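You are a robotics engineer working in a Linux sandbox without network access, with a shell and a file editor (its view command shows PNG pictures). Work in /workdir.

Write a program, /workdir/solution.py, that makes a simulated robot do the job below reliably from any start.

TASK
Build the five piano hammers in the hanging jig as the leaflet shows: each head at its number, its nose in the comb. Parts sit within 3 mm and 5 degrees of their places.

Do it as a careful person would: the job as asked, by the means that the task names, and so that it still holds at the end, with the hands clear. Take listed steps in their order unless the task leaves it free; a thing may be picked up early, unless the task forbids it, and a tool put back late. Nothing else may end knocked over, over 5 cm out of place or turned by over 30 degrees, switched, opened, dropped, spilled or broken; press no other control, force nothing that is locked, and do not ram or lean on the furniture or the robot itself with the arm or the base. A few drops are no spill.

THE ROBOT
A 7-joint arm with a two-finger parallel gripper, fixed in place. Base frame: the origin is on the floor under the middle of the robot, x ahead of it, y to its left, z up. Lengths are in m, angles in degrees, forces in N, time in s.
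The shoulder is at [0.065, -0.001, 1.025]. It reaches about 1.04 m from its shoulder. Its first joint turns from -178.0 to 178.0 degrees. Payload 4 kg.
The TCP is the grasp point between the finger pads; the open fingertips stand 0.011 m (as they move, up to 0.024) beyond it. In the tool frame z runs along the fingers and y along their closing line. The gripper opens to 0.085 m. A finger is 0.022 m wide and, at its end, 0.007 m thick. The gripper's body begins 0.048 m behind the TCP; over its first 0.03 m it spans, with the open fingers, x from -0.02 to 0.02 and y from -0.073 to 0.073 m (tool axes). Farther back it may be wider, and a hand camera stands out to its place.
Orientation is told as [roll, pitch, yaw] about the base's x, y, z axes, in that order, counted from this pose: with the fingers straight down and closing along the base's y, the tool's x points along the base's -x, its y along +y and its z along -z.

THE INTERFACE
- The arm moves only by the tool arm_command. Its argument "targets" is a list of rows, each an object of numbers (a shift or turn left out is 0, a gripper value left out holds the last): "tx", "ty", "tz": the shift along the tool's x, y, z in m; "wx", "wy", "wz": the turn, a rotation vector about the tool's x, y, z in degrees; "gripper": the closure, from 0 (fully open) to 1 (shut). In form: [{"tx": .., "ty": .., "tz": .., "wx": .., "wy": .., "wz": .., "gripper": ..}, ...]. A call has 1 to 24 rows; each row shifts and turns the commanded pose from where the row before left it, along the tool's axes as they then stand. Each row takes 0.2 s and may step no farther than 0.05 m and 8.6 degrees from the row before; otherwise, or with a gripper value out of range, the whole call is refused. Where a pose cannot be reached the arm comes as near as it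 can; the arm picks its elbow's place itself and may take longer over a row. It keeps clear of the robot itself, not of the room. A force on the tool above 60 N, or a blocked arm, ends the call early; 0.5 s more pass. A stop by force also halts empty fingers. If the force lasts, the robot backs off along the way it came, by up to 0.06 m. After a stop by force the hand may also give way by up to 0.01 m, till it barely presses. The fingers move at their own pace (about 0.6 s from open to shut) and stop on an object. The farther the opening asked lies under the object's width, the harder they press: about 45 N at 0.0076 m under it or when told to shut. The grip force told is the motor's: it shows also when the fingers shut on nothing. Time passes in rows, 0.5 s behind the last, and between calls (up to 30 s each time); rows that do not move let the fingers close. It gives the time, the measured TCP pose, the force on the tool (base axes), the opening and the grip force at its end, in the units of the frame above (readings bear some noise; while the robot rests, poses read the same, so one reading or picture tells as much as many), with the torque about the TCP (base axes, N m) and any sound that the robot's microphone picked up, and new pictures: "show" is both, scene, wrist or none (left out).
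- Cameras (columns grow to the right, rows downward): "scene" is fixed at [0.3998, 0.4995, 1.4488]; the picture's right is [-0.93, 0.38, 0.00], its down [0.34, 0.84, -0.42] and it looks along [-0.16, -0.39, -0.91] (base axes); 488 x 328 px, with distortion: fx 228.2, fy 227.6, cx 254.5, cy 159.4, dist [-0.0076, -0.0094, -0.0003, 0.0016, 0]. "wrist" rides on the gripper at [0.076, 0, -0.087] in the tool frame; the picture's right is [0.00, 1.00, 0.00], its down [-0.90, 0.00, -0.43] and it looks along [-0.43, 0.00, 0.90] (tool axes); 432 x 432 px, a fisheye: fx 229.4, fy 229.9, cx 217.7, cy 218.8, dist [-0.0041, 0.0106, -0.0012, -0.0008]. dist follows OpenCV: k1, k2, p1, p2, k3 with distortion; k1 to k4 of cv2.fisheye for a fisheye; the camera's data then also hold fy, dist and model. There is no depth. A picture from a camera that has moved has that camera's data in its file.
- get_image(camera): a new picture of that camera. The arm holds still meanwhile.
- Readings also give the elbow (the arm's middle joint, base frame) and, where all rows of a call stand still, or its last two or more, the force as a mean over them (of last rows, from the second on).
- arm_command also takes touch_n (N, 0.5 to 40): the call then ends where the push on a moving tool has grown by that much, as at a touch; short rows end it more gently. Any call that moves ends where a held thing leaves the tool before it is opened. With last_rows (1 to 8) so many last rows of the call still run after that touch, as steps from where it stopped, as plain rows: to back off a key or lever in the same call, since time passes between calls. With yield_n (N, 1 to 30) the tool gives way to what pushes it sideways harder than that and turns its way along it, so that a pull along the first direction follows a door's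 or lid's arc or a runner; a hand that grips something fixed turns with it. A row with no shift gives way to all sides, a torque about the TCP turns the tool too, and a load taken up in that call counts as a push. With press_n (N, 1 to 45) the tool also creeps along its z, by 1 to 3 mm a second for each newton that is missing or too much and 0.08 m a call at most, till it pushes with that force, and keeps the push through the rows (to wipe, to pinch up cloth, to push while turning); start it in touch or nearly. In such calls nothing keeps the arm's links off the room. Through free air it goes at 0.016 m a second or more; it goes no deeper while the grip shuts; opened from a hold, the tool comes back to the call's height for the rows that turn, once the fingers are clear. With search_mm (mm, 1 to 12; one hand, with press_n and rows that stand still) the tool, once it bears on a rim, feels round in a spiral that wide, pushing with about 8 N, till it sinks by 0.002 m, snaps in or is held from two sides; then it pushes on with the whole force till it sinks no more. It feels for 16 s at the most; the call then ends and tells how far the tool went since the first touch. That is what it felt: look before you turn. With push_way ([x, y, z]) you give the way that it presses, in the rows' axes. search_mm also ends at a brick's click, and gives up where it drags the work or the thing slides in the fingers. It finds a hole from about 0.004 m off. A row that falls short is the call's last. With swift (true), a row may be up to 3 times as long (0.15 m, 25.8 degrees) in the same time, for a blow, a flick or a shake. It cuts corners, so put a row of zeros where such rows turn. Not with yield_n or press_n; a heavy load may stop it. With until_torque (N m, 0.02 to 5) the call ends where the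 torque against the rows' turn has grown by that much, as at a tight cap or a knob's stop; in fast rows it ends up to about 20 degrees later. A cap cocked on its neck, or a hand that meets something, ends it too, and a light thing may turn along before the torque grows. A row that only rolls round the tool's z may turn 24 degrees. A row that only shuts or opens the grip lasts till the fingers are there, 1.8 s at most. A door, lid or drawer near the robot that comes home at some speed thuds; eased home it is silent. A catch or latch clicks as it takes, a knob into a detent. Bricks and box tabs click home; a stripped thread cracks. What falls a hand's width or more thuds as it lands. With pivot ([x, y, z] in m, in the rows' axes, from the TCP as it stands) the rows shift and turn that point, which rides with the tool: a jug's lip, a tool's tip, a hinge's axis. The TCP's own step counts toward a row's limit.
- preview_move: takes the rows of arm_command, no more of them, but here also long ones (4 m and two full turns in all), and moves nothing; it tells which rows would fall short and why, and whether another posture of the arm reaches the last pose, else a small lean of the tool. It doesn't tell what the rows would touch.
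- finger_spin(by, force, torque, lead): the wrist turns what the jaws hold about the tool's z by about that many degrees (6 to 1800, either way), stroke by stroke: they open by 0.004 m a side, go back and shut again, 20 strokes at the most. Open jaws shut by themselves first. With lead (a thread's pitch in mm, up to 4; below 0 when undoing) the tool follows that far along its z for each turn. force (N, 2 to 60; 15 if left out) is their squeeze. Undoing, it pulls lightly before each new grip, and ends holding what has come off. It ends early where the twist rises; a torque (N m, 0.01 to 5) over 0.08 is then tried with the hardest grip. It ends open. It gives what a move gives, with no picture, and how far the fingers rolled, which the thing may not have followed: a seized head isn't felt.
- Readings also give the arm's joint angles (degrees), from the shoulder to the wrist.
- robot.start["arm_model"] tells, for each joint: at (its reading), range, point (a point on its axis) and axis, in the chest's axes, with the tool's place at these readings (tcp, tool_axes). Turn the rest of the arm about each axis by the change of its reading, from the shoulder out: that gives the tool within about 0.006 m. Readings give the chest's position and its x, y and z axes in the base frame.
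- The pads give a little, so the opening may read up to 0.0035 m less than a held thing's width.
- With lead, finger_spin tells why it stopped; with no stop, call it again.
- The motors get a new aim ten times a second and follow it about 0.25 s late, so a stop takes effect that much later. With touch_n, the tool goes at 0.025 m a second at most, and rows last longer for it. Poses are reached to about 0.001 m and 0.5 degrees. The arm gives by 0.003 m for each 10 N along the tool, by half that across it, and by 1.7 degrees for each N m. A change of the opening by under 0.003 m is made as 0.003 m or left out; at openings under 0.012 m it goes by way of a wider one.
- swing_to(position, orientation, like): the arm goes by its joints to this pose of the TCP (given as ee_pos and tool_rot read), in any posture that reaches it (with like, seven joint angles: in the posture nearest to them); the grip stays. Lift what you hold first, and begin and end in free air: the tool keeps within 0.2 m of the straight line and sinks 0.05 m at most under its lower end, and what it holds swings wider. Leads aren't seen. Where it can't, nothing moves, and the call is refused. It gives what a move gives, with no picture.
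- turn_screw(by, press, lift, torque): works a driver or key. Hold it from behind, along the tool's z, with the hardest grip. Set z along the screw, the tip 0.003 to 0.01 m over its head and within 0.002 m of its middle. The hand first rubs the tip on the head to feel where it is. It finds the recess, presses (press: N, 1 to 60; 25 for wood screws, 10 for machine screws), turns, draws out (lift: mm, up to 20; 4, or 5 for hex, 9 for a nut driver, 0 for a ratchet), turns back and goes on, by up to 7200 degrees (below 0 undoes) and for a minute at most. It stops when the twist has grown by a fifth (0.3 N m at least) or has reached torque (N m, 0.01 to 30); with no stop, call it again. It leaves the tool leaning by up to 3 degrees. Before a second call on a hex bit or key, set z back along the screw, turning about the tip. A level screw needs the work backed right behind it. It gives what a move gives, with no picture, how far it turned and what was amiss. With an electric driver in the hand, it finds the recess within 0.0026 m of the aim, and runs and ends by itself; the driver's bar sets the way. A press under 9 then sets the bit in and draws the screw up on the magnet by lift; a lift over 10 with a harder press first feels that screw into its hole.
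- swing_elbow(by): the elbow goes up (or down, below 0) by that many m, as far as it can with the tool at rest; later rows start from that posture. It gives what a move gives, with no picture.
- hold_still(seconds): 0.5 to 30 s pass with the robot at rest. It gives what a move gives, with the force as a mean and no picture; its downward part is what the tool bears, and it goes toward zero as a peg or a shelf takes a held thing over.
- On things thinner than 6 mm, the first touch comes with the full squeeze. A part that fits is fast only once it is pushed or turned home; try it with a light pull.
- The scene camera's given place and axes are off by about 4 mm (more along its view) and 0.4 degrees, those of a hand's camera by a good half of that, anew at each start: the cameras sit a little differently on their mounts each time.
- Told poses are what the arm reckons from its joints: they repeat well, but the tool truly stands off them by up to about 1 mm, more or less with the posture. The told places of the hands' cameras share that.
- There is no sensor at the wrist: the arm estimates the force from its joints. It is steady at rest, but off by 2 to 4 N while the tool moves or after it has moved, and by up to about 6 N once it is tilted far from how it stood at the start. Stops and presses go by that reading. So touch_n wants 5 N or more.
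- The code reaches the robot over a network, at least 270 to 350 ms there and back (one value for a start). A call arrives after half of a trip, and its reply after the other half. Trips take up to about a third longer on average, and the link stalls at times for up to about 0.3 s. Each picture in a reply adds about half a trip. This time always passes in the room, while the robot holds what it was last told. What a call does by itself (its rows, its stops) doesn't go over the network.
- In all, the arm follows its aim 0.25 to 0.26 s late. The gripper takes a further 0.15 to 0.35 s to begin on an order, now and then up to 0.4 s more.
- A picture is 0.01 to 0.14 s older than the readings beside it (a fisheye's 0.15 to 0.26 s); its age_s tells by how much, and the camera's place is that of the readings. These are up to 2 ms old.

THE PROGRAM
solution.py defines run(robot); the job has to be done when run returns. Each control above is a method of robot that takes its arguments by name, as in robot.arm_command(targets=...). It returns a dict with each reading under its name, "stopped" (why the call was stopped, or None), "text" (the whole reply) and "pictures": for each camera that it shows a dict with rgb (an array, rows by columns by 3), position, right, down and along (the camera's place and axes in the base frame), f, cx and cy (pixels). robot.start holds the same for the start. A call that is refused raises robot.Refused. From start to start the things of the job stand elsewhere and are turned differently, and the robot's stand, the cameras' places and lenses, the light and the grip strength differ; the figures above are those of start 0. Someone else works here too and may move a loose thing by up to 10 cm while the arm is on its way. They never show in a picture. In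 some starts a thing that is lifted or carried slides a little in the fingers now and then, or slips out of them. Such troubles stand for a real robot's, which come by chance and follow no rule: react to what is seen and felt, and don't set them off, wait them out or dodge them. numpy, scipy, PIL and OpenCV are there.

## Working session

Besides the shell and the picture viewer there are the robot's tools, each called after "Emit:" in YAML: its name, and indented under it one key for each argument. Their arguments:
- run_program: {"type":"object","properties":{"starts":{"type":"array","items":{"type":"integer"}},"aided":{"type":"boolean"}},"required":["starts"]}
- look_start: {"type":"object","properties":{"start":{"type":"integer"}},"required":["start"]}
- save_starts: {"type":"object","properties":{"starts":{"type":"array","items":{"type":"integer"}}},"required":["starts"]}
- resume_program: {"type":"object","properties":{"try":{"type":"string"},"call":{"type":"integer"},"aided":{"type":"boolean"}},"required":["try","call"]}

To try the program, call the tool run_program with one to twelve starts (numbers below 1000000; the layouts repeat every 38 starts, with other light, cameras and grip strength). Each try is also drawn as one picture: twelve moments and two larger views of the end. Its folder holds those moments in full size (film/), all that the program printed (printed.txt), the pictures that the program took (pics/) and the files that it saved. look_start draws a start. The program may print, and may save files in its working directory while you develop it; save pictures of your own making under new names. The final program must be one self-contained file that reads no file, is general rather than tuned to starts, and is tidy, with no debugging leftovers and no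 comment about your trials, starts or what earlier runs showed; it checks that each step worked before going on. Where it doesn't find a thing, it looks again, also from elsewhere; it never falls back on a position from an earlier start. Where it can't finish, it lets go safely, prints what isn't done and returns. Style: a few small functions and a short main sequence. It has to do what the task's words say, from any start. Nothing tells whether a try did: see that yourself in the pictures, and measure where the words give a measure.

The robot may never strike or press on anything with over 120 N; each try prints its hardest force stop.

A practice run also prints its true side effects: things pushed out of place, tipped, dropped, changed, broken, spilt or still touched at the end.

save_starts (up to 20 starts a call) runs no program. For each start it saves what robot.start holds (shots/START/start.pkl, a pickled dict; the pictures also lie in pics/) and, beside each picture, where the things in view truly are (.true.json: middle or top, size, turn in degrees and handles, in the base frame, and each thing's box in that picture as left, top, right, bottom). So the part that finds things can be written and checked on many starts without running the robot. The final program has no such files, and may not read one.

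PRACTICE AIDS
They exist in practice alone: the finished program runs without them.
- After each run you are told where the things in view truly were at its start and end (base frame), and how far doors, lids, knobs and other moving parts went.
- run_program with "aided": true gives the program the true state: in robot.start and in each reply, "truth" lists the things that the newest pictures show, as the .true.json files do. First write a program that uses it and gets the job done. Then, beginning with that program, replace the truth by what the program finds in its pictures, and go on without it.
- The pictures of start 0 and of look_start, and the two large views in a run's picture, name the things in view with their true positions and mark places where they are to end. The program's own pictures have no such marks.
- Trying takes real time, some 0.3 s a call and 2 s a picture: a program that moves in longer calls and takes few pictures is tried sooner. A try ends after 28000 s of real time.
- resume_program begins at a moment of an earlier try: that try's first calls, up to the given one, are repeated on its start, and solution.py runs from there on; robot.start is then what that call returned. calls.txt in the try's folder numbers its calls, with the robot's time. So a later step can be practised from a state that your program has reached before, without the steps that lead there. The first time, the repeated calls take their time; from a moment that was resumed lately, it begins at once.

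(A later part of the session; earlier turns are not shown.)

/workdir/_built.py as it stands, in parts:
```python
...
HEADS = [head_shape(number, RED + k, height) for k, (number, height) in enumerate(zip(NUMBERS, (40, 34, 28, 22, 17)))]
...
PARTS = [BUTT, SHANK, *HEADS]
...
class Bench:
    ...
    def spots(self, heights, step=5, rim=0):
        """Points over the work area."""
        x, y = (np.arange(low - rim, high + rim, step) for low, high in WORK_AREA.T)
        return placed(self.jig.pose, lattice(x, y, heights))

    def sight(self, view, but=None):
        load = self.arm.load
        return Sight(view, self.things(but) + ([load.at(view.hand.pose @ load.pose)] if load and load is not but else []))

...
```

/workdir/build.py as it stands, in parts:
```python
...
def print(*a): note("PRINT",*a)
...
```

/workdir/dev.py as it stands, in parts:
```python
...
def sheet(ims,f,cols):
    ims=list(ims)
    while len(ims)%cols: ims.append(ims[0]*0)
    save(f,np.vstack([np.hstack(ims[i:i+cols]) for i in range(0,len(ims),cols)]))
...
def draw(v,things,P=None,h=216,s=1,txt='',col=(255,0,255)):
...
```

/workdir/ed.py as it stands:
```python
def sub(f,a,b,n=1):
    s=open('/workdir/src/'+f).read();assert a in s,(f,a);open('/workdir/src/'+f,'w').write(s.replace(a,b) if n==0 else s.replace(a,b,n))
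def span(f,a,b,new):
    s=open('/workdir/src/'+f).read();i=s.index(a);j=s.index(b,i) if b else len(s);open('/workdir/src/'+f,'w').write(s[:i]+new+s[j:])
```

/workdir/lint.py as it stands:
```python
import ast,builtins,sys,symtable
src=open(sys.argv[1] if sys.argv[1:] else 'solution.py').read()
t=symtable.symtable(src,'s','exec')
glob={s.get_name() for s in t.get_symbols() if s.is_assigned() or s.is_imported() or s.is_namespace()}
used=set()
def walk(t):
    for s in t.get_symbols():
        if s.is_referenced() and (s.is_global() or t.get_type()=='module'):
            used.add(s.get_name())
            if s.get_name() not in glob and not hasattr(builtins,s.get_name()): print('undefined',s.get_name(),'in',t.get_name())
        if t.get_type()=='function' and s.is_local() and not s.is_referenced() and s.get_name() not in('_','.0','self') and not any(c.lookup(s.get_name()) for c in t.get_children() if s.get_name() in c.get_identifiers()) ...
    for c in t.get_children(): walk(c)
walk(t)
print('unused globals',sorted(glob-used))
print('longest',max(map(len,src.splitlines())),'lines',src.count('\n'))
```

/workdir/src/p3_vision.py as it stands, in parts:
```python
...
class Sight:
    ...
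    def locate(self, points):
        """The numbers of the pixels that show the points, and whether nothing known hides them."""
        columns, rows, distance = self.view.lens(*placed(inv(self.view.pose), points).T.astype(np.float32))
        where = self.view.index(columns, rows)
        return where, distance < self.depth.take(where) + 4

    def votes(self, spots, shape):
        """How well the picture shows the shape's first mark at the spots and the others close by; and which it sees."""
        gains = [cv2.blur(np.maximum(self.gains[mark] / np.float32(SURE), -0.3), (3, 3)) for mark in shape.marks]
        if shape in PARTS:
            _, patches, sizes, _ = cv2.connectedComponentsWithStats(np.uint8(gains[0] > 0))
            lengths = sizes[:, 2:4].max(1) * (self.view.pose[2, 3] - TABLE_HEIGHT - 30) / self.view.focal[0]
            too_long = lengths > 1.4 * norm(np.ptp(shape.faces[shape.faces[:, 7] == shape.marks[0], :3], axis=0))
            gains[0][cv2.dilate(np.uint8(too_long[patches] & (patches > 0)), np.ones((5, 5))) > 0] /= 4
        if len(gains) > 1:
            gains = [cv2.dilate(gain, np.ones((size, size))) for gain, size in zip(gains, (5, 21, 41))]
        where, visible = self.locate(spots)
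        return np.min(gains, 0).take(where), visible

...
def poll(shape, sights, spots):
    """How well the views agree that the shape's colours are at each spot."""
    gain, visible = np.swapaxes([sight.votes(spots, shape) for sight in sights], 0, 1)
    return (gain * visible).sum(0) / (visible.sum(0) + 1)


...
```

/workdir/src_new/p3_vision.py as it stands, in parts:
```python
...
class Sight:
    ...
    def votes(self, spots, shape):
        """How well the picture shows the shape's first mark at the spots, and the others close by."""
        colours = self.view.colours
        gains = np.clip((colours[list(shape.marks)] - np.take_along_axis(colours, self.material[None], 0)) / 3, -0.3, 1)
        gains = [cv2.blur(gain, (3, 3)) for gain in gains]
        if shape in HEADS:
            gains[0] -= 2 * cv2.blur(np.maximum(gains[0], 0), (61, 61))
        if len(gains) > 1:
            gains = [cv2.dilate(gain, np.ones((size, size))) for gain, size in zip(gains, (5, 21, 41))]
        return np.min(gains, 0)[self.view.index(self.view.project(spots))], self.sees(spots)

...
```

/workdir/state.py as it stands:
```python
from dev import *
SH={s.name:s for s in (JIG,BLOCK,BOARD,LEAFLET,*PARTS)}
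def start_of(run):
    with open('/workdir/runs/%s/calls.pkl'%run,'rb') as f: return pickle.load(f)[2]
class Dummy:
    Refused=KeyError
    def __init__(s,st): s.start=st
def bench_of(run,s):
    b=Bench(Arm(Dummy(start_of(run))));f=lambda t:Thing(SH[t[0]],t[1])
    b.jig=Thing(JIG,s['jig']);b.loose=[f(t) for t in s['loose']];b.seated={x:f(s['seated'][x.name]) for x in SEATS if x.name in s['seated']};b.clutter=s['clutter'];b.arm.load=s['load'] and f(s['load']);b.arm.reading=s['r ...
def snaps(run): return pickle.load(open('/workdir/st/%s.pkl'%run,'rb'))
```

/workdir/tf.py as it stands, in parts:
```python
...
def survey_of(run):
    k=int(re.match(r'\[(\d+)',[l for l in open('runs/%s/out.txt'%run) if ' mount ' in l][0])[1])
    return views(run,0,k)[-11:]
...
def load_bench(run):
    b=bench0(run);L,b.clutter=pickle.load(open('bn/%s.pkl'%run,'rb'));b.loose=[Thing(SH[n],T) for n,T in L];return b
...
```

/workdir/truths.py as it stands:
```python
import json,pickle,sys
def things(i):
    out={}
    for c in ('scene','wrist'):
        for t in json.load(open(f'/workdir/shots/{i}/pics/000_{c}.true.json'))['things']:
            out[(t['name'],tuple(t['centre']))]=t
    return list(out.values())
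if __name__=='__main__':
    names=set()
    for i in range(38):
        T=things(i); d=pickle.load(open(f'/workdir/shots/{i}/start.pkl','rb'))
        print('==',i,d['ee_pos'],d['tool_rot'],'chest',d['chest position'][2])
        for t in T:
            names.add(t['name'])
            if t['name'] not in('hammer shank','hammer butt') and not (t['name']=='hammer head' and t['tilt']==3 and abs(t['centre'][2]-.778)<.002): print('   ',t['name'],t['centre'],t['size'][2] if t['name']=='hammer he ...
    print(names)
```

```bash
cd /workdir; cat v/013_start9.txt; echo; cat v/015_start47.txt | tail -22; echo; cat v/016_start79.txt | tail -22; cat dev.py rep.py show.py
```

```text
   fit leaflet [766. 472. 873.] tilt 0 colour 0.64 edges 0.50 views 11
  found leaflet [346. -78. 133.] tilt 0
   fit shank block [300. 444. 754.] tilt 0 colour 0.93 edges 0.95 views 11
  found shank block [ -3. 232.  14.] tilt 0
   fit peg board [677. 115. 761.] tilt 0 colour 0.86 edges 0.70 views 11
  found peg board [  30. -267.   21.] tilt 0
  found shank [ 77. 227.  63.] tilt 0
  found shank [ 37. 229.  64.] tilt 0
  found shank [ -3. 232.  64.] tilt 0
  found shank [-43. 234.  64.] tilt 0
  found shank [-83. 237.  64.] tilt 0
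   fit head 44 [736. 180. 779.] tilt 3 colour 0.45 edges 0.84 views 4
  found head 44 [ 117. -263.   39.] tilt 3
   fit head 66 [647.  82. 779.] tilt 2 colour 0.37 edges 0.82 views 6
  found head 66 [ -14. -269.   39.] tilt 2
   fit head 88 [677. 115. 779.] tilt 3 colour 0.53 edges 0.89 views 6
  found head 88 [  30. -268.   39.] tilt 3
   fit head 1 [586. 204. 755.] tilt 111 colour 0.68 edges 0.86 views 5
  found head 1 [  29. -140.   15.] tilt 111
   fit head 22 [233. 530. 748.] tilt 144 colour 0.17 edges 0.51 views 5
   fit head 22 [234. 526. 752.] tilt 143 colour 0.11 edges 0.61 views 5
   fit head 22 [190. 574. 754.] tilt 168 colour 0.23 edges 0.34 views 5
   fit head 22 [268. 564. 750.] tilt 144 colour 0.18 edges 0.56 views 5
   fit head 22 [252. 547. 751.] tilt 143 colour 0.13 edges 0.49 views 5
   fit head 22 [307. 605. 747.] tilt 138 colour 0.28 edges 0.57 views 5
   fit head 22 [321. 620. 746.] tilt 140 colour 0.23 edges 0.56 views 5
   fit head 22 [266. 561. 750.] tilt 144 colour 0.16 edges 0.58 views 5
   fit head 22 [248. 541. 753.] tilt 144 colour 0.14 edges 0.55 views 5
   fit head 22 [286. 565. 764.] tilt 38 colour 0.01 edges 0.49 views 5
   fit head 22 [243. 599. 754.] tilt 140 colour 0.27 edges 0.60 views 5
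   fit head 22 [292. 587. 750.] tilt 145 colour 0.21 edges 0.55 views 5
   fit butt [330. 222. 758.] tilt 0 colour 0.83 edges 0.80 views 5
  found butt [-140.   54.   18.] tilt 0
   fit butt [363. 260. 758.] tilt 0 colour 0.84 edges 0.84 views 5
  found butt [-89.  57.  18.] tilt 0
   fit butt [445.  73. 758.] tilt 0 colour 0.86 edges 0.84 views 5
  found butt [-164. -133.   18.] tilt 0
   fit butt [499. 580. 758.] tilt 0 colour 0.86 edges 0.79 views 4
  found butt [234. 187.  18.] tilt 0
   fit butt [605. 360. 758.] tilt 0 colour 0.86 edges 0.81 views 5
  found butt [153. -44.  18.] tilt 0

  found head 44 [ 118. -264.   39.] tilt 3
   fit head 66 [648.  82. 779.] tilt 3 colour 0.49 edges 0.83 views 6
  found head 66 [ -14. -270.   39.] tilt 3
   fit head 88 [677. 114. 779.] tilt 3 colour 0.62 edges 0.89 views 6
  found head 88 [  30. -268.   39.] tilt 3
   fit head 1 [586. 204. 754.] tilt 110 colour 0.78 edges 0.87 views 5
  found head 1 [  29. -140.   14.] tilt 110
   fit head 22 [246. 540. 756.] tilt 156 colour 0.23 edges 0.49 views 5
   fit head 22 [246. 593. 763.] tilt 138 colour 0.33 edges 0.69 views 5
   fit head 22 [238. 535. 749.] tilt 145 colour 0.17 edges 0.58 views 5
   fit head 22 [181. 542. 749.] tilt 143 colour 0.30 edges 0.68 views 5
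  found head 22 [-18. 386.   9.] tilt 143
   fit butt [364. 260. 758.] tilt 0 colour 0.86 edges 0.87 views 5
  found butt [-89.  57.  18.] tilt 0
   fit butt [330. 222. 758.] tilt 0 colour 0.86 edges 0.85 views 5
  found butt [-140.   54.   18.] tilt 0
   fit butt [445.  72. 758.] tilt 0 colour 0.88 edges 0.82 views 5
  found butt [-164. -133.   18.] tilt 0
   fit butt [500. 581. 758.] tilt 0 colour 0.87 edges 0.76 views 4
  found butt [234. 188.  18.] tilt 0
   fit butt [606. 359. 758.] tilt 0 colour 0.88 edges 0.81 views 5
  found butt [153. -44.  18.] tilt 0

   fit head 88 [505. -63. 779.] tilt 3 colour 0.54 edges 0.85 views 6
  found head 88 [  74. -234.   39.] tilt 3
   fit head 1 [591. -82. 757.] tilt 14 colour 0.48 edges 0.77 views 5
  found head 1 [ 160. -254.   17.] tilt 14
   fit head 22 [310.  69. 754.] tilt 12 colour 0.55 edges 0.77 views 5
  found head 22 [-121. -102.   14.] tilt 12
   fit butt [269. 289. 758.] tilt 0 colour 0.88 edges 0.76 views 5
  found butt [-161.  118.   18.] tilt 0
   fit butt [590. 308. 758.] tilt 0 colour 0.89 edges 0.74 views 5
  found butt [160. 137.  18.] tilt 0
   fit butt [243. 417. 758.] tilt 0 colour 0.89 edges 0.85 views 5
  found butt [-188.  246.   18.] tilt 0
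   fit butt [580. 189. 758.] tilt 0 colour 0.90 edges 0.71 views 5
  found butt [149.  17.  18.] tilt 0
   fit butt [472. -90. 758.] tilt 0 colour -0.09 edges 0.48 views 5
   fit butt [499.  91. 758.] tilt 0 colour 0.00 edges 0.00 views 0
   fit butt [585. -79. 759.] tilt 115 colour -0.19 edges 0.46 views 4
   fit butt [479. 202. 758.] tilt 0 colour 0.00 edges 0.00 views 0
   fit butt [515.  97. 758.] tilt 0 colour 0.00 edges 0.00 views 0
   fit butt [584. -72. 746.] tilt 90 colour -0.02 edges 0.31 views 5
   fit butt [492. 165. 758.] tilt 0 colour 0.00 edges 0.00 views 0
   fit butt [584. -72. 746.] tilt 90 colour -0.04 edges 0.33 views 5
import pickle,glob,sys,time,os
_src=''.join(open(f).read() for f in sorted(glob.glob('/workdir/src/p*.py')))+'\nLOG=[]\ndef note(*a): LOG.append(" ".join(map(str,a)))\n'
if not os.path.exists('/workdir/_built.py') or open('/workdir/_built.py').read()!=_src: open('/workdir/_built.py','w').write(_src)
from _built import *
np.set_printoptions(precision=2,suppress=True,linewidth=170)
FLIP=pose(pitch=180)
def toolpose(rd): return pose(*np.multiply(rd['ee_pos'],1000),*rd['tool_rot'])@FLIP
def load(run,mount=np.eye(4)):
    out=[]
    for tag,r,rd in pickle.load(open('/workdir/runs/'+run+'/log.pkl','rb')):
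        p=r['pictures']['wrist'];v=View(p,mount,Thing(hand_shape(min(85,round(rd['grip_width']*1000))),toolpose(rd)));v.tag=tag;v.truth=r.get('truth');v.rgb=p['rgb'];v.rd=rd;out.append(v)
    return out
def save(f,im): cv2.imwrite('/workdir/v/'+f,np.ascontiguousarray(im[...,::-1]))
def sheet(ims,f,cols):
    ims=list(ims)
    while len(ims)%cols: ims.append(ims[0]*0)
    save(f,np.vstack([np.hstack(ims[i:i+cols]) for i in range(0,len(ims),cols)]))
def vis_edges(v,t):
    E=t.shape.edges;c=(inv(t.pose)@v.pose)[:3,3];d=E[:,0]-c;f1=(E[:,2]*d).sum(1)<0;f2=(E[:,3]*d).sum(1)<0
    ok=(f1!=f2)|(f1&((E[:,2]*E[:,3]).sum(1)<.8));P=E[:,0]+.1*(E[:,2]+E[:,3])
    ok&=t.shape.entry(pose(*c),unit(P-c))>norm(P-c,axis=1)-.05
    return E[ok]
def draw(v,things,P=None,h=216,s=1,txt='',col=(255,0,255)):
    c=np.array([216,216]) if P is None else np.clip(v.project(np.array([P],float))[0],0,431).round().astype(int)
    im=cv2.copyMakeBorder(v.rgb,220,220,220,220,0)[c[1]+220-h:c[1]+220+h,c[0]+220-h:c[0]+220+h]
    im=cv2.resize(im,None,fx=s,fy=s,interpolation=cv2.INTER_CUBIC)
    for t in things:
        E=vis_edges(v,t)
        if len(E):
            for q in (v.project(placed(t.pose,E[:,0]))-c+h+.5)*s-.5:
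                if abs(q).max()<5000: cv2.circle(im,tuple(q.round().astype(int).tolist()),0 if s<3 else 1,col,-1)
    im=im[::-1,::-1].copy();cv2.putText(im,txt,(3,14),0,.45,(255,255,0),1);return im
from dev import *
def calls(run):
    out=[]
    with open('/workdir/runs/%s/calls.pkl'%run,'rb') as f:
        while True:
            try: out.append(pickle.load(f))
            except Exception: return out
def mount_of(run):
    import re
    l=[l for l in open('/workdir/runs/%s/out.txt'%run) if ' mount ' in l][0];n=[float(x) for x in re.findall(r'-?\d+\.?\d*',l)]
    return pose(*n[1:4],yaw=n[4]),twist(n[5:11])
def views(run,a=0,b=10**9):
    J,m=mount_of(run);out=[]
    for k,(n,kw,r) in enumerate(calls(run)):
        if a<=k<=b and k and isinstance(r,dict) and r['pictures'].get('wrist'):
            p=r['pictures']['wrist'];v=View(p,m,Thing(hand_shape(min(85,round(r['grip_width']*1000))),toolpose(r)));v.rgb=p['rgb'];v.k=k;v.rd=r;out.append(v)
    return out
from rep import *
run=sys.argv[1];C=calls(run)
for k in range(int(sys.argv[2]),int(sys.argv[3])+1):
    nm,kw,r=C[k]
    if isinstance(r,str): print(k,nm,kw,r);continue
    T=toolpose(r)
    print(k,nm[:5],len(kw.get('targets',[])),{a:b for a,b in kw.items() if a not in('targets','like','position','orientation')},'t%.0f'%r['t'],T[:3,3].round(1),'lean %.0f'%(180-tilt(T)),'w%.1f'%(r['grip_width']*1000),r['wrist_force'],np.round(r['joint angles']).astype(int),(r['stopped'] or '')[:30])
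    if r['pictures'] and sys.argv[4:]:
        for t in r.get('truth',[]):
            if t['name'].startswith('hammer') and norm(np.multiply(t['centre'],1000)-T[:3,3])<float(sys.argv[4]): print('      ',t['name'],t['centre'],t['yaw'],t['tilt'],t['foot_top_z'])
```

```bash
cd /workdir; export OMP_NUM_THREADS=1 OPENBLAS_NUM_THREADS=1
python - <<'E'
from ed import *
sub('p3_vision.py','''        if shape in PARTS:
            _, patches''','''        if shape in HEADS:
            _, patches''')
sub('p3_vision.py','np.ones((5, 5))) > 0] /= 4','np.ones((5, 5))) > 0] = -0.3')
E
cat > t5.py <<'E'
from tf import *
run='013_start9';V=survey_of(run);b=load_bench(run);b.loose=[t for t in b.loose if t.shape is not HEADS[1]]
S=[b.sight(v) for v in V];spots=b.spots([4,12,22,34])
v=poll(HEADS[1],S,spots)
tried=np.zeros(len(spots),bool)
for _ in range(8):
    k=np.where(tried,-1,v).argmax();print(spots[k].round(),v[k]);tried|=norm(spots[:,:2]-spots[k,:2],axis=1)<14
P=np.array([625,-34,754.]);m=norm(spots-P,axis=1)<25;print('true',v[m].max())
ims=[draw(s.view,[],P,40,3) for s in S if s.locate(P[None])[1][0]]
sheet(ims,'a.png',4)
E
python t5.py
```

```text
[633. -46. 762.] 0.1042328
[623. -36. 774.] 0.053615518
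[612. -18. 752.] 0.025651578
[272. 554. 762.] 0.013580246
[601.  -7. 762.] 0.011522634
[212. 494. 762.] 0.01095679
[268. 537. 774.] 0.010758375
[243. 526. 762.] 0.008641971
true 0.1042328
```

View /workdir/v/a.png

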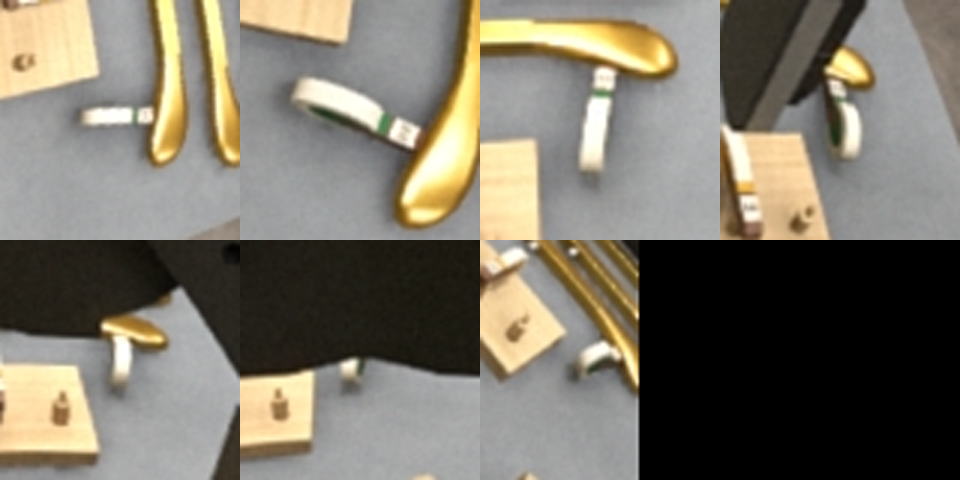

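```bash
cd /workdir; export OMP_NUM_THREADS=1 OPENBLAS_NUM_THREADS=1; sed -i 's/Pool(2)/Pool(1)/' tf.py; time python tf.py '013*' '015*' '016_start79'; grep -h -B1 "found head" v/01[35]_start*.txt | grep fit | awk '{print $(NF-4), $(NF-2), "tilt", $(NF-6)}' | sort -n | head -40 | tr '\n' ';'
```

```text
013_start0 | 0 | 24s | fits | 14
013_start11 | 11 | 19s | fits | 13
013_start14 | 14 | 21s | fits | 13
013_start19 | 19 | 14s | fits | 13 | EXTRA shank [ 309. -523.  804.]
013_start2 | 2 | 16s | fits | 13
013_start3 | 3 | 20s | fits | 13
013_start30 | 30 | 35s | fits | 13
013_start37 | 37 | 24s | fits | 13
013_start4 | 4 | 21s | fits | 13
013_start5 | 5 | 21s | fits | 13
013_start6 | 6 | 22s | fits | 13
013_start9 | 9 | 24s | fits | 13
015_start38 | 0 | 24s | fits | 13
015_start39 | 1 | 21s | fits | 13
015_start40 | 2 | 53s | fits | 13 | OFF butt [272. 501. 758.] by [-0.9 -2.2  2.6] tilt 1/0
015_start41 | 3 | 26s | fits | 13
015_start42 | 4 | 19s | fits | 13
015_start43 | 5 | 29s | fits | 13
015_start44 | 6 | 24s | fits | 13
015_start45 | 7 | 34s | fits | 13
015_start46 | 8 | 21s | fits | 13
015_start47 | 9 | 23s | fits | 13
015_start48 | 10 | 28s | fits | 14
Still running in the background as job /tmp/bash_jobs.1000/13ddb3cefd59 (pid 6650).
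```

```bash
cd /workdir; tail -4 /tmp/bash_jobs.1000/13ddb3cefd59/stdout; echo; cat v/015_start40.txt | tail -14
```

```text
015_start48 | 10 | 28s | fits | 14
015_start49 | 11 | 24s | fits | 13
016_start79 | 3 | 36s | fits | 13
0.28 0.79 tilt 12;0.32 0.91 tilt 2;0.34 0.88 tilt 2;0.35 0.73 tilt 3;0.35 0.82 tilt 15;0.35 0.82 tilt 2;0.35 0.83 tilt 3;0.35 0.86 tilt 3;0.36 0.68 tilt 3;0.37 0.82 tilt 15;0.37 0.82 tilt 2;0.37 0.83 tilt 2;0.37 0.83 tilt 3;0.38 0.79 tilt 3;0.40 0.78 tilt 14;0.40 0.80 tilt 2;0.40 0.80 tilt 2;0.41 0.80 tilt 3;0.41 0.87 tilt 3;0.42 0.71 tilt 3;0.42 0.82 tilt 3;0.42 0.84 tilt 3;0.42 0.91 tilt 2;0.43 0.88 tilt 2;0.44 0.75 tilt 2;0.44 0.80 tilt 3;0.44 0.83 tilt 3;0.44 0.84 tilt 4;0.45 0.77 tilt 8;0.45 0.79 tilt 12;0.45 0.81 tilt 3;0.45 0.84 tilt 3;0.45 0.84 tilt 3;0.45 0.84 tilt 3;0.45 0.84 tilt 3;0.45 0.85 tilt 88;0.46 0.75 tilt 3;0.46 0.78 tilt 2;0.46 0.87 tilt 91;0.46 0.91 tilt 3;
   fit head 88 [421. -31. 779.] tilt 2 colour 0.55 edges 0.79 views 6
  found head 88 [  -8. -250.   39.] tilt 2
   fit head 22 [246. -40. 754.] tilt 12 colour 0.70 edges 0.72 views 5
  found head 22 [-183. -260.   14.] tilt 12
   fit butt [282. 238. 759.] tilt 1 colour 0.90 edges 0.77 views 5
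  found butt [-147.   18.   19.] tilt 1
   fit butt [347. 112. 758.] tilt 0 colour 0.90 edges 0.67 views 5
  found butt [ -82. -107.   18.] tilt 0
   fit butt [417. 354. 758.] tilt 0 colour 0.67 edges 0.67 views 5
  found butt [-12. 135.  18.] tilt 0
   fit butt [271. 499. 761.] tilt 1 colour 0.87 edges 0.72 views 5
  found butt [-158.  279.   21.] tilt 1
   fit butt [592. 476. 758.] tilt 0 colour 0.88 edges 0.65 views 3
  found butt [164. 257.  18.] tilt 0
```

```bash
cd /workdir; python build.py; python lint.py | tail -5
```

```text
unused local level in go_over
unused local sights in forget_moved
unused local bench in open_seats
unused globals ['BLUE', 'GREEN', 'Seat', 'YELLOW', 'head_contacts', 'head_shape']
longest 389 lines 1619
```

Emit:
run_program:
  starts: [117,123,144]
  aided: true

```text
start 117: the program ran to its end; ended at 393 s after 172 calls; force stops 0; side effects: none; picture: runs/018_start117/film.png
truly, at the start (base frame, m): hammer butt middle [0.242, 0.416, 0.758], turned -131.0 degrees; hammer shank middle [0.36, 0.368, 0.803], turned -86.0 degrees; hammer head middle [0.589, -0.085, 0.756], turned 144.0 degrees; hammer butt middle [0.269, 0.288, 0.758], turned -62.0 degrees; hammer shank middle [0.4, 0.371, 0.803], turned -86.0 degrees; hammer head middle [0.31, 0.067, 0.754], turned -86.0 degrees; hammer butt middle [0.464, 0.31, 0.758], turned 98.0 degrees; hammer shank middle [0.44, 0.374, 0.803], turned -86.0 degrees; hammer head middle [0.576, -0.013, 0.778], turned -144.0 degrees; hammer butt middle [0.579, 0.187, 0.758], turned -54.0 degrees; hammer shank middle [0.48, 0.377, 0.803], turned -86.0 degrees; hammer head middle [0.469, -0.09, 0.778], turned -144.0 degrees; hammer butt middle [0.589, 0.307, 0.758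], turned -60.0 degrees; hammer shank middle [0.52, 0.379, 0.803], turned -86.0 degrees; hammer head middle [0.505, -0.064, 0.778], turned -144.0 degrees; shank block middle [0.44, 0.374, 0.754], turned -86.0 degrees
truly, at the end (base frame, m): hammer butt middle [0.242, 0.416, 0.758], turned -131.0 degrees; hammer shank middle [0.36, 0.368, 0.803], turned -86.0 degrees; hammer head middle [0.589, -0.085, 0.756], turned 144.0 degrees; hammer butt middle [0.269, 0.288, 0.758], turned -62.0 degrees; hammer shank middle [0.4, 0.371, 0.803], turned -86.0 degrees; hammer head middle [0.602, 0.107, 0.754], turned -120.0 degrees; hammer butt middle [0.419, 0.254, 0.769], turned -88.0 degrees; hammer shank middle [0.44, 0.374, 0.803], turned -86.0 degrees; hammer head middle [0.576, -0.013, 0.778], turned -144.0 degrees; hammer butt middle [0.579, 0.187, 0.758], turned -54.0 degrees; hammer shank middle [0.48, 0.377, 0.803], turned -86.0 degrees; hammer head middle [0.469, -0.09, 0.778], turned -144.0 degrees; hammer butt middle [0.589, 0.307, 0.758], turned -60.0 degrees; hammer shank middle [0.52, 0.379, 0.803], turned -86.0 degrees; hammer head middle [0.505, -0.064, 0.778], turned -144.0 degrees; shank block middle [0.44, 0.374, 0.754], turned -86.0 degrees

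start 123: the program ran to its end; ended at 3569 s after 1086 calls; force stops 0; side effects: none; picture: runs/018_start123/film.png
truly, at the start (base frame, m): hammer butt middle [0.33, 0.223, 0.758], turned -169.0 degrees; hammer shank middle [0.24, 0.391, 0.803], turned -48.0 degrees; hammer head middle [0.587, 0.205, 0.754], turned 136.0 degrees; hammer butt middle [0.445, 0.073, 0.758], turned -107.0 degrees; hammer shank middle [0.27, 0.418, 0.803], turned -48.0 degrees; hammer head middle [0.625, -0.034, 0.754], turned 36.0 degrees; hammer butt middle [0.606, 0.36, 0.758], turned 1.0 degrees; hammer shank middle [0.3, 0.444, 0.803], turned -48.0 degrees; hammer head middle [0.737, 0.18, 0.778], turned -132.0 degrees; hammer butt middle [0.364, 0.261, 0.758], turned 43.0 degrees; hammer shank middle [0.33, 0.471, 0.803], turned -48.0 degrees; hammer head middle [0.648, 0.082, 0.778], turned -132.0 degrees; hammer butt middle [0.5, 0.581, 0.758], turned -32.0 degrees; hammer shank middle [0.36, 0.498, 0.803], turned -48.0 degrees; hammer head middle [0.678, 0.115, 0.778], turned -132.0 degrees
truly, at the end (base frame, m): hammer butt middle [0.428, 0.304, 0.774], turned -45.0 degrees; hammer shank middle [0.24, 0.391, 0.803], turned -48.0 degrees; hammer head middle [0.244, 0.286, 0.745], turned -120.0 degrees; hammer butt middle [0.458, 0.274, 0.774], turned -45.0 degrees; hammer shank middle [0.27, 0.417, 0.803], turned -48.0 degrees; hammer head middle [0.625, -0.034, 0.754], turned 36.0 degrees; hammer butt middle [0.517, 0.215, 0.774], turned -45.0 degrees; hammer shank middle [0.356, 0.363, 0.766], turned 34.0 degrees; hammer head middle [0.737, 0.18, 0.778], turned -132.0 degrees; hammer butt middle [0.398, 0.333, 0.774], turned -45.0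 degrees; hammer shank middle [0.407, 0.343, 0.835], turned 41.0 degrees; hammer head middle [0.648, 0.082, 0.778], turned -132.0 degrees; hammer butt middle [0.487, 0.244, 0.774], turned -45.0 degrees; hammer shank middle [0.383, 0.165, 0.743], turned 30.0 degrees; hammer head middle [0.678, 0.115, 0.778], turned -132.0 degrees; treble key block middle [0.131, 0.593, 0.784], turned -45.0 degrees

start 144: the program ran to its end; ended at 2283 s after 783 calls; force stops 0; side effects: none; picture: runs/018_start144/film.png
truly, at the start (base frame, m): hammer butt middle [0.29, 0.503, 0.758], turned -66.0 degrees; hammer shank middle [0.306, 0.387, 0.803], turned -81.0 degrees; hammer head middle [0.538, -0.096, 0.756], turned 149.0 degrees; hammer butt middle [0.648, 0.416, 0.758], turned -2.0 degrees; hammer shank middle [0.346, 0.393, 0.803], turned -81.0 degrees; hammer head middle [0.258, -0.036, 0.752], turned -73.0 degrees; hammer butt middle [0.425, 0.207, 0.758], turned 40.0 degrees; hammer shank middle [0.385, 0.4, 0.803], turned -81.0 degrees; hammer head middle [0.504, 0.004, 0.778], turned -180.0 degrees; hammer butt middle [0.483, 0.498, 0.758], turned -58.0 degrees; hammer shank middle [0.425, 0.406, 0.803], turned -81.0 degrees; hammer head middle [0.372, 0.003, 0.778], turned -180.0 degrees; hammer butt middle [0.619, 0.177, 0.758], turned -119.0 degrees; hammer shank middle [0.464, 0.412, 0.803], turned -81.0 degrees; hammer head middle [0.416, 0.004, 0.778], turned -180.0 degrees; shank block middle [0.385, 0.4, 0.754], turned -81.0 degrees
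truly, at the end (base frame, m): hammer butt middle [0.467, 0.178, 0.774], turned -90.0 degrees; hammer shank middle [0.48, 0.179, 0.836], turned 30.0 degrees; hammer head middle [0.538, -0.096, 0.756], turned 149.0 degrees; hammer butt middle [0.467, 0.262, 0.774], turned -90.0 degrees; hammer shank middle [0.404, 0.144, 0.75], turned 35.0 degrees; hammer head middle [0.258, -0.036, 0.752], turned -73.0 degrees; hammer butt middle [0.467, 0.304, 0.774], turned -90.0 degrees; hammer shank middle [0.48, 0.22, 0.835], turned 29.0 degrees; hammer head middle [0.504, 0.004, 0.778], turned -180.0 degrees; hammer butt middle [0.467, 0.22, 0.774], turned -90.0 degrees; hammer shank middle [0.48, 0.262, 0.835], turned 30.0 degrees; hammer head middle [0.372, 0.003, 0.778], turned -180.0 degrees; hammer butt middle [0.467, 0.136, 0.774], turned -89.0 degrees; hammer shank middle [0.479, 0.305, 0.835], turned -30.0 degrees; hammer head middle [0.416, 0.004, 0.778], turned -180.0 degrees; peg board middle [0.416, 0.005, 0.761], turned -90.0 degrees
```

```bash
cd /workdir; for s in 117 123 144; do echo == $s; grep -E "PRINT|Trace|Error|END|gone|stopped|refused|off |MOVE|carried" runs/018_start$s/out.txt | cut -c1-170; done
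```

```text
== 117
[30] MOVE butt to (array([-125.,   40.,   18.]), 'tilt 0') t 82.0 w 48 cost 2.0 12.8 lean 15 15
[46]   carried at 187 0
[66] MOVE head 22 to (array([175., -65.,  17.]), 'tilt 0') t 190.6 w 10.6 cost 1.1 13.0 lean 8 20
[84]   carried at 165 0
[104] MOVE butt to butt 1 t 277.8 w 12 cost 0.3 0.6 lean 10 10
[120]   carried at 55 0
[151] PRINT Looking again, because the butt 1 may not have stayed in its place.
[152]   off [-46.6  -0.4 -34.6   0.2   0.4  -0.2] [113.3, 42.0, 69.3, 138.5, -34.4, -8.2, 154.1]
[153]   off [-46.9  -0.3 -34.6   0.1   0.5  -0.1] [113.3, 42.1, 69.3, 138.5, -34.4, -8.3, 154.1]
[154]   off [-46.9  -0.3 -34.6   0.1   0.5  -0.1] [113.3, 42.1, 69.3, 138.5, -34.4, -8.3, 154.1]
[154] PRINT Looking again, because a pose could not be reached.
[155]   off [-46.9  -0.3 -34.6   0.1   0.5  -0.1] [113.3, 42.1, 69.3, 138.5, -34.4, -8.3, 154.1]
[156]   off [-46.9  -0.3 -34.6   0.1   0.5  -0.1] [113.3, 42.1, 69.3, 138.5, -34.4, -8.3, 154.1]
[157]   off [-46.9  -0.3 -34.6   0.1   0.5  -0.1] [113.3, 42.1, 69.3, 138.5, -34.4, -8.3, 154.1]
[157] PRINT Looking again, because a pose could not be reached.
[158]   off [-46.9  -0.3 -34.6   0.1   0.5  -0.1] [113.3, 42.1, 69.3, 138.5, -34.4, -8.3, 154.1]
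[159]   off [-46.9  -0.3 -34.6   0.1   0.5  -0.1] [113.3, 42.1, 69.3, 138.5, -34.4, -8.3, 154.1]
[160]   off [-46.9  -0.3 -34.6   0.1   0.5  -0.1] [113.3, 42.1, 69.3, 138.5, -34.4, -8.3, 154.1]
[160] PRINT Looking again, because a pose could not be reached.
[161]   off [-46.9  -0.3 -34.6   0.1   0.5  -0.1] [113.3, 42.1, 69.3, 138.5, -34.4, -8.3, 154.1]
[162]   off [-46.9  -0.3 -34.6   0.1   0.5  -0.1] [113.3, 42.1, 69.3, 138.5, -34.4, -8.3, 154.1]
[163]   off [-46.9  -0.3 -34.6   0.1   0.5  -0.1] [113.3, 42.1, 69.3, 138.5, -34.4, -8.3, 154.1]
[163] PRINT Looking again, because a pose could not be reached.
[164]   off [-46.9  -0.3 -34.6   0.1   0.5  -0.1] [113.3, 42.1, 69.3, 138.5, -34.4, -8.3, 154.1]
[165]   off [-46.9  -0.3 -34.6   0.1   0.5  -0.1] [113.3, 42.1, 69.3, 138.5, -34.4, -8.3, 154.1]
[166]   off [-46.9  -0.3 -34.6   0.1   0.5  -0.1] [113.3, 42.1, 69.3, 138.5, -34.4, -8.3, 154.1]
[166] PRINT Looking again, because a pose could not be reached.
[167]   off [-46.9  -0.3 -34.6   0.1   0.5  -0.1] [113.3, 42.1, 69.3, 138.5, -34.4, -8.3, 154.1]
[168]   off [-46.9  -0.3 -34.6   0.1   0.5  -0.1] [113.3, 42.1, 69.3, 138.5, -34.4, -8.3, 154.1]
[169]   off [-46.9  -0.3 -34.6   0.1   0.5  -0.1] [113.3, 42.1, 69.3, 138.5, -34.4, -8.3, 154.1]
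[169] PRINT Looking again, because a pose could not be reached.
[170]   off [-46.9  -0.3 -34.6   0.1   0.5  -0.1] [113.3, 42.1, 69.3, 138.5, -34.4, -8.3, 154.1]
[171]   off [-46.9  -0.3 -34.6   0.1   0.5  -0.1] [113.3, 42.1, 69.3, 138.5, -34.4, -8.3, 154.1]
[172]   off [-46.9  -0.3 -34.6   0.1   0.5  -0.1] [113.3, 42.1, 69.3, 138.5, -34.4, -8.3, 154.1]
[172] PRINT Not done: butt 22, butt 44, butt 66, butt 88, shank 1, shank 22, shank 44, shank 66, shank 88, head 1, head 22, head 44, head 66, head 88
[172] END cpu 95
== 123
[33] MOVE butt to butt 1 t 115.6 w 12 cost 0.3 0.7 lean 10 10
[47]   carried at 55 0
[72] MOVE head 1 to (array([-155.,  160.,    6.]), 'tilt 90') t 213.3 w 14.4 cost 5.4 27.0 lean 21 5
[89]   carried at 187 0
[110] MOVE butt to butt 22 t 289.5 w 12 cost 0.3 0.6 lean 10 10
[127]   carried at 55 0
[151] MOVE butt to butt 44 t 383.2 w 12 cost 0.3 0.5 lean 10 10
[170]   carried at 55 0
[195] MOVE butt to butt 66 t 486.3 w 12 cost 1.5 1.7 lean 10 10
[212]   carried at 187 0
[237] MOVE butt to (array([-140.,  -95.,   18.]), 'tilt 0') t 565.6 w 12 cost 0.1 9.8 lean 0 0
[253]   carried at 187 0
[272] MOVE butt to butt 88 t 645.1 w 12 cost 0.3 0.5 lean 10 10
[289]   carried at 55 0
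[314] MOVE shank to shank 1 t 731.4 w 5.7 cost 0.0 0.3 lean 0 0
[331]   carried at 55 0
[357] MOVE shank to shank 22 t 829.3 w 5.7 cost 0.0 0.3 lean 0 0
[366] PRINT Looking again, because the shank does not lie as it seemed to.
[409] MOVE shank to shank 22 t 1005.0 w 5.7 cost 0.0 0.3 lean 0 0
[425]   stopped: the held thing left the tool; the commanded pose is now the measured one
[425] PRINT Looking again, because the shank slipped out of the fingers.
[452] MOVE shank to (array([-155.,   55.,    5.]), 'tilt 90') t 1133.5 w 5.7 cost 4.7 26.3 lean 32 0
[464] PRINT Looking again, because the fingers missed the shank.
[493]   gone shank [407. 343. 836.]
[493] MOVE shank to shank 1 t 1285.0 w 5.7 cost 0.0 0.3 lean 0 0
[509]   carried at 55 0
[514] PRINT Looking again, because the shank has moved.
[517]   carried at 55 0
[541] PRINT Looking again, because the shank did not stay as it was put.
[569]   gone butt [398. 334. 774.]
[655] MOVE shank to (array([-155., -170.,    5.]), 'tilt 90') t 1883.8 w 5.7 cost 6.0 28.5 lean 32 0
[663] PRINT Looking again, because the shank does not lie as it seemed to.
[746] MOVE shank to (array([-155., -170.,    9.]), 'tilt 90') t 2240.5 w 5.7 cost 8.0 31.2 lean 41 40
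[754] PRINT Looking again, because the shank does not lie as it seemed to.
[808] MOVE butt to butt 1 t 2476.9 w 12 cost 1.1 1.5 lean 21 10
[815]   off [ 0.9 -7.1  1.2  1.   0.3  0.6] [30.2, 28.8, -21.4, 116.8, 47.8, 22.3, 136.7]
[816]   off [ 1.3 -6.2  1.1  0.4  0.1  0.1] [30.9, 28.8, -20.8, 116.6, 48.0, 22.8, 135.8]
[817]   off [ 1.2 -5.   1.   0.6  0.2  0.3] [30.5, 28.8, -20.9, 116.7, 48.1, 22.4, 136.1]
[817] PRINT Looking again, because a pose could not be reached.
[818]   off [-1.8 15.2 -4.8 -1.9 -0.4 -1. ] [23.3, 19.1, -33.7, 106.4, 32.5, 43.3, 149.3]
[847] MOVE butt to butt 1 t 2620.8 w 12 cost 1.1 1.5 lean 21 10
[853]   off [ 0.8 -7.4  0.8  0.7 -0.1  0.4] [30.0, 29.1, -21.9, 116.5, 48.4, 23.1, 135.9]
[854]   off [ 0.3 -6.   0.7  0.8  0.4  0.4] [30.1, 28.9, -21.4, 117.1, 49.1, 22.0, 135.3]
[855]   off [ 0.3 -5.4  0.5  0.9  0.2  0.4] [29.4, 29.0, -22.0, 116.8, 48.6, 22.4, 136.1]
[855] PRINT Looking again, because a pose could not be reached.
[856]   off [-0.2 15.5 -3.8 -2.2 -0.4 -1.2] [24.7, 18.9, -32.3, 106.1, 32.1, 43.6, 149.4]
[885] MOVE butt to butt 1 t 2747.2 w 12 cost 1.1 1.5 lean 21 10
[889] PRINT Looking again, because the butt has moved.
[975] PRINT Looking again, because no part for butt 1 is within reach.
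[1086] PRINT Looking again, because no part for butt 1 is within reach.
[1086] PRINT Not done: butt 1, shank 1, shank 22, shank 44, shank 66, shank 88, head 1, head 22, head 44, head 66, head 88
[1086] END cpu 978
== 144
[31] MOVE butt to butt 1 t 101.4 w 12 cost 0.5 0.8 lean 10 10
[46]   carried at 77 60
[71] MOVE butt to butt 22 t 211.9 w 12 cost 0.3 0.5 lean 10 10
[90]   carried at 187 0
[150] MOVE butt to butt 44 t 382.9 w 12 cost 0.5 0.7 lean 10 10
[165]   carried at 143 60
[189] MOVE butt to butt 66 t 460.2 w 12 cost 0.3 0.5 lean 10 10
[204]   carried at 143 0
[229] MOVE butt to (array([ 160., -230.,   18.]), 'tilt 0') t 540.4 w 12 cost 0.1 9.3 lean 5 5
[246]   carried at 77 0
[267] MOVE butt to butt 88 t 629.9 w 12 cost 0.3 0.4 lean 9 10
[284]   carried at 187 0
[309] MOVE shank to shank 1 t 729.7 w 5.7 cost 0.0 0.3 lean 0 0
[324]   carried at 55 0
[350] MOVE shank to shank 22 t 809.7 w 5.7 cost 0.0 0.3 lean 0 0
[366]   carried at 55 60
[392] MOVE shank to shank 44 t 900.5 w 5.7 cost 0.0 0.3 lean 0 0
[409]   carried at 55 60
[435] MOVE shank to shank 66 t 996.8 w 5.7 cost 0.0 0.3 lean 0 0
[452]   carried at 55 60
[464]   off [ 0.3  0.8  4.  -0.4  0.2 -0.2] [29.9, 27.8, 10.3, 96.4, -5.5, 56.2, -137.9]
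[465]   off [ 1.   1.   3.6 -0.4  0.3 -0.2] [29.8, 27.9, 10.2, 96.4, -5.7, 56.1, -137.7]
[484]   off [-1.6 -1.1 -8.3  0.6 -0.5  0.1] [28.5, 28.7, 8.6, 96.2, -5.2, 56.5, -137.8]
[489] PRINT Looking again, because the shank 66 may not have stayed in its place.
[520]   gone shank [479. 178. 836.]
[520] MOVE shank to shank 66 t 1223.4 w 5.7 cost 0.0 0.3 lean 0 0
[536]   carried at 55 60
[562] PRINT Looking again, because no part for shank 88 is within reach.
[607] PRINT Looking again, because no part for shank 88 is within reach.
[651] PRINT Looking again, because no part for shank 88 is within reach.
[695] PRINT Looking again, because no part for shank 88 is within reach.
[739] PRINT Looking again, because no part for shank 88 is within reach.
[783] PRINT Looking again, because no part for shank 88 is within reach.
[783] PRINT Not done: shank 88, head 1, head 22, head 44, head 66, head 88
[783] END cpu 458
```

```bash
cd /workdir; awk -F'[][]' '$2>=104 && $2<=152' runs/018_start117/out.txt | cut -c1-200; python show.py 018_start117 112 153 70 | cut -c1-190
```

```text
[104]    fit head 22 [602. 108. 754.] tilt 12 colour 0.91 edges 0.82 views 2
[104] MOVE butt to butt 1 t 277.8 w 12 cost 0.3 0.6 lean 10 10
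[109]    still? shank 1 0.78
[109]    still? butt 1 0.66
[109]    still? butt 1 0.70
[113]   inspect [-0.3 -0.2  0.   0.   0.   0.1] low -0.0 edges 0.69
[113]    fit butt [306. 210. 758.] tilt 0 colour 0.84 edges 0.69 views 4
[116]   at [-0.  -0.5 -0.8 -0.1 -0.  -0.1]
[117]   gripped 0.0121 force [0.7, 2.4, 0.1]
[120]   carried at 55 0
[125]   load [ 0.1 -0.6  0.7 -0.1  0.2 -0. ] 0.47 SLID [  0.2  -0.4  -6.6  -0.2 -41.4  -0.2] 0.67
[125]    still? shank block 3 0.96
[125]    still? shank 3 0.71
[125]    still? shank 3 0.72
[125]    still? shank 3 0.64
[125]    still? shank 3 0.57
[125]    still? shank 3 0.66
[125]    still? butt 3 0.69
[129]   load [ 0.4  0.3 -1.  -0.  -0.1  0.1] 0.57 alt [ 1.2  0.2 -2.1 -0.1 -0.2  0.1] 0.64
[129]    still? shank block 3 0.87
[129]    still? shank 3 0.49
[129]    still? shank 3 0.43
[129]    still? shank 3 0.48
[129]    still? shank 3 0.63
[129]    still? shank 3 0.51
[130]   load [ 0.6  0.  -0.8 -0.  -0.1  0. ] 0.65 alt [-0.3  0.  -0.6  0.  11.5 -0. ] 0.57
[130]   jig [-0.83 -0.44  0.38 -0.   -0.    0.22] 0.69
[132]   at [-0.3  0.4  0.3  0.   0.1 -0.3]
[133]    press 2 behind 0.9 [412.3 253.5] [-0.9, 0.8, -0.4] 
[134]    press 4 behind 0.8 [412.2 253.5] [-0.1, 0.8, -0.4] 
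[135]    press 6 behind 0.1 [412.3 253.4] [-0.3, -0.4, -0.3] 
[136]    press 8 behind 0.0 [412.4 253.7] [0.1, 0.2, -0.5] 
[137]    press 10 behind 0.1 [412.4 253.5] [-1.3, 2.2, -0.1] 
[138]    press 12 behind -0.1 [412.2 253.6] [-0.1, 1.1, -0.3] 
[139]    press 14 behind 0.2 [412.3 253.5] [0.5, 2.7, 1.0] 
[140]    press 16 behind -0.1 [412.3 253.3] [0.9, 1.4, 1.1] 
[141]    press 18 behind 1.0 [412.  253.6] [-0.4, 1.2, 2.7] 
[142]    press 19 behind 1.5 [411.5 253.6] [-0.6, 1.4, 3.0] 
[143]    press 20 behind 2.3 [411.2 253.6] [-3.5, 1.1, 6.1] 
[144]    press 21 behind 3.0 [411.  253.6] [-4.1, 1.1, 8.6] 
[145]   short -3.1
[151]   seated [ 0.9  0.4  1.  -0.2 -0.2  1.5] 0.26
[151] PRINT Looking again, because the butt 1 may not have stayed in its place.
[152]   off [-46.6  -0.4 -34.6   0.2   0.4  -0.2] [113.3, 42.0, 69.3, 138.5, -34.4, -8.2, 154.1]
112 arm_c 4 {'show': 'wrist'} t300 [316.7 240.  837.3] lean 10 w26.4 [1.4, 0.3, -0.3] [ 51  22   2 128  17  25 115] 
113 arm_c 2 {} t302 [315.8 209.5 837.1] lean 10 w26.4 [-0.5, 2.1, -2.0] [ 47  20   2 132  18  22 117] 
114 arm_c 4 {'touch_n': 10} t305 [316.4 209.6 812. ] lean 10 w26.4 [-0.6, 1.1, 0.3] [ 48  24   3 134  20  16 116] 
115 arm_c 4 {'touch_n': 10} t307 [316.1 209.8 786.6] lean 10 w26.4 [-0.2, 0.8, 0.7] [ 52  29   8 135  22   9 112] 
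116 arm_c 2 {'touch_n': 10} t308 [316.1 210.3 781.5] lean 10 w26.4 [0.7, 2.4, -0.1] [ 52  30   8 135  22   9 112] 
117 arm_c 3 {} t310 [316.1 210.3 781.5] lean 10 w12.1 [0.7, 2.4, 0.1] [ 52  30   8 135  22   9 112] 
118 arm_c 5 {} t312 [316.1 210.2 812.8] lean 10 w12.1 [0.0, 0.0, -0.7] [ 49  24   4 134  21  16 114] 
119 arm_c 2 {} t314 [316.1 209.8 837.5] lean 10 w12.1 [0.1, 1.2, -2.0] [ 45  20   0 132  19  22 117] 
120 swing 0 {} t316 [427.5 254.3 853. ] lean 10 w12.1 [-2.1, 0.7, 1.5] [ 42  28   4 111   8  33 135] 
121 arm_c 2 {} t317 [427.3 254.3 853.2] lean 10 w12.1 [-2.1, 0.8, 1.6] [ 42  28   4 111   8  33 135] 
122 arm_c 3 {'show': 'wrist'} t318 [427.3 254.3 853.1] lean 10 w12.1 [-0.1, 1.0, -0.7] [ 42  28   4 111   8  34 135] 
       hammer butt [0.417, 0.254, 0.83] -90.0 0 [0.812, 0.848]
123 arm_c 3 {'show': 'wrist'} t320 [427.  224.7 854.1] lean 10 w12.1 [0.3, 0.1, -0.6] [ 37  26   3 114   8  32 139] 
       hammer butt [0.417, 0.225, 0.831] -90.0 0 [0.813, 0.849]
124 arm_c 4 {'show': 'wrist'} t322 [427.7 284.9 852.1] lean 10 w12.1 [-0.5, -0.9, 0.1] [ 44  30   3 107   9  35 132] 
       hammer butt [0.417, 0.285, 0.829] -90.0 0 [0.811, 0.847]
125 arm_c 2 {} t323 [427.3 253.6 854.2] lean 10 w12.1 [0.4, 1.0, 0.5] [ 42  28   4 111   8  33 135] 
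126 arm_c 8 {'show': 'wrist'} t328 [416.  254.2 852.5] lean 51 w12.1 [0.7, 1.4, -2.1] [108  54  63 140  -2 -16 113] 
       hammer butt [0.424, 0.254, 0.828] -90.0 41 [0.799, 0.857]
127 arm_c 3 {'show': 'wrist'} t330 [416.1 224.8 853.4] lean 51 w12.1 [2.3, 2.3, -1.2] [105  54  63 145   0 -23 113] 
       hammer butt [0.424, 0.225, 0.829] -90.0 41 [0.799, 0.858]
128 arm_c 4 {'show': 'wrist'} t332 [415.8 283.4 852.8] lean 51 w12.1 [-1.0, 0.6, -1.0] [109  54  62 135 -10 -11 119] 
       hammer butt [0.424, 0.284, 0.828] -89.0 41 [0.799, 0.858]
129 arm_c 2 {} t333 [416.  254.5 853.1] lean 52 w12.1 [0.9, 0.7, -1.2] [107  54  62 140  -8 -16 119] 
130 arm_c 4 {'show': 'wrist', 'touch_n': 10} t337 [416.  253.5 828.1] lean 51 w12.1 [1.0, 1.1, -0.1] [104  57  57 140 -11 -21 118] 
       hammer butt [0.424, 0.254, 0.803] -90.0 41 [0.774, 0.833]
131 arm_c 2 {'touch_n': 10} t340 [413.4 253.7 828.7] lean 51 w12.1 [0.5, 0.2, -1.2] [104  56  57 141 -11 -21 118] 
132 arm_c 3 {'touch_n': 10} t342 [412.4 253.3 813.6] lean 52 w12.1 [-0.9, 1.8, 0.4] [104  60  54 141 -12 -23 116] 
133 arm_c 2 {} t343 [412.3 253.5 812.5] lean 52 w12.1 [-0.9, 0.8, -0.4] [104  60  54 140 -13 -23 116] 
134 arm_c 2 {} t344 [412.2 253.5 810.4] lean 52 w12.1 [-0.1, 0.8, -0.4] [104  61  54 140 -13 -23 116] 
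135 arm_c 2 {} t346 [412.3 253.4 807.7] lean 52 w12.1 [-0.3, -0.4, -0.3] [104  61  54 140 -13 -24 115] 
136 arm_c 2 {} t347 [412.4 253.7 805.6] lean 52 w12.1 [0.1, 0.2, -0.5] [104  62  54 140 -13 -24 115] 
137 arm_c 2 {} t348 [412.4 253.5 803.7] lean 52 w12.1 [-1.3, 2.2, -0.1] [104  62  53 140 -13 -24 115] 
138 arm_c 2 {} t349 [412.2 253.6 801.5] lean 52 w12.1 [-0.1, 1.1, -0.3] [104  62  53 140 -13 -24 115] 
139 arm_c 2 {} t351 [412.3 253.5 799.8] lean 52 w12.1 [0.5, 2.7, 1.0] [104  63  53 140 -13 -24 115] 
140 arm_c 2 {} t352 [412.3 253.3 797.5] lean 52 w12.1 [0.9, 1.4, 1.1] [103  63  52 140 -13 -25 114] 
141 arm_c 2 {} t353 [412.  253.6 796.6] lean 52 w12.1 [-0.4, 1.2, 2.7] [104  63  52 140 -14 -25 114] 
142 arm_c 2 {} t354 [411.5 253.6 796.1] lean 52 w12.1 [-0.6, 1.4, 3.0] [104  63  52 140 -14 -25 114] 
143 arm_c 2 {} t356 [411.2 253.6 795.9] lean 52 w12.1 [-3.5, 1.1, 6.1] [104  64  52 140 -14 -25 114] 
144 arm_c 2 {} t357 [411.  253.6 795.6] lean 52 w12.1 [-4.1, 1.1, 8.6] [104  64  52 140 -14 -25 114] 
145 arm_c 2 {} t358 [411.1 253.6 795.9] lean 52 w12.1 [-2.8, 1.9, 2.3] [103  63  52 140 -13 -25 114] 
146 arm_c 3 {} t360 [412.6 253.6 795.6] lean 52 w26.7 [0.4, 2.0, -0.2] [103  63  52 140 -13 -25 114] 
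147 arm_c 4 {} t362 [411.7 253.4 825. ] lean 52 w26.7 [0.4, 1.6, -2.4] [105  58  57 141 -11 -21 117] 
148 arm_c 4 {'show': 'wrist'} t363 [413.6 253.  850.6] lean 52 w26.7 [0.0, 0.1, -1.1] [107  54  61 141  -9 -18 119] 
149 arm_c 3 {'show': 'wrist'} t367 [413.7 225.2 851.6] lean 52 w26.7 [1.1, 1.5, -0.7] [ 86  41  31 145 -48 -36 162] 
150 arm_c 4 {'show': 'wrist'} t368 [412.4 282.6 850.4] lean 52 w26.7 [0.5, 0.2, -1.2] [102  47  47 136 -52 -20 163] 
151 arm_c 2 {} t370 [413.4 253.2 849.9] lean 52 w26.7 [1.0, 1.8, -0.7] [ 98  46  45 140 -44 -25 155] 
152 arm_c 5 {} t372 [414.4 254.6 914. ] lean 52 w26.7 [0.8, -0.7, -1.2] [113  42  69 138 -34  -8 154] 
153 arm_c 3 {} t373 [414.4 254.5 913.8] lean 52 w26.7 [0.8, -0.7, -1.2] [113  42  69 138 -34  -8 154] 
```

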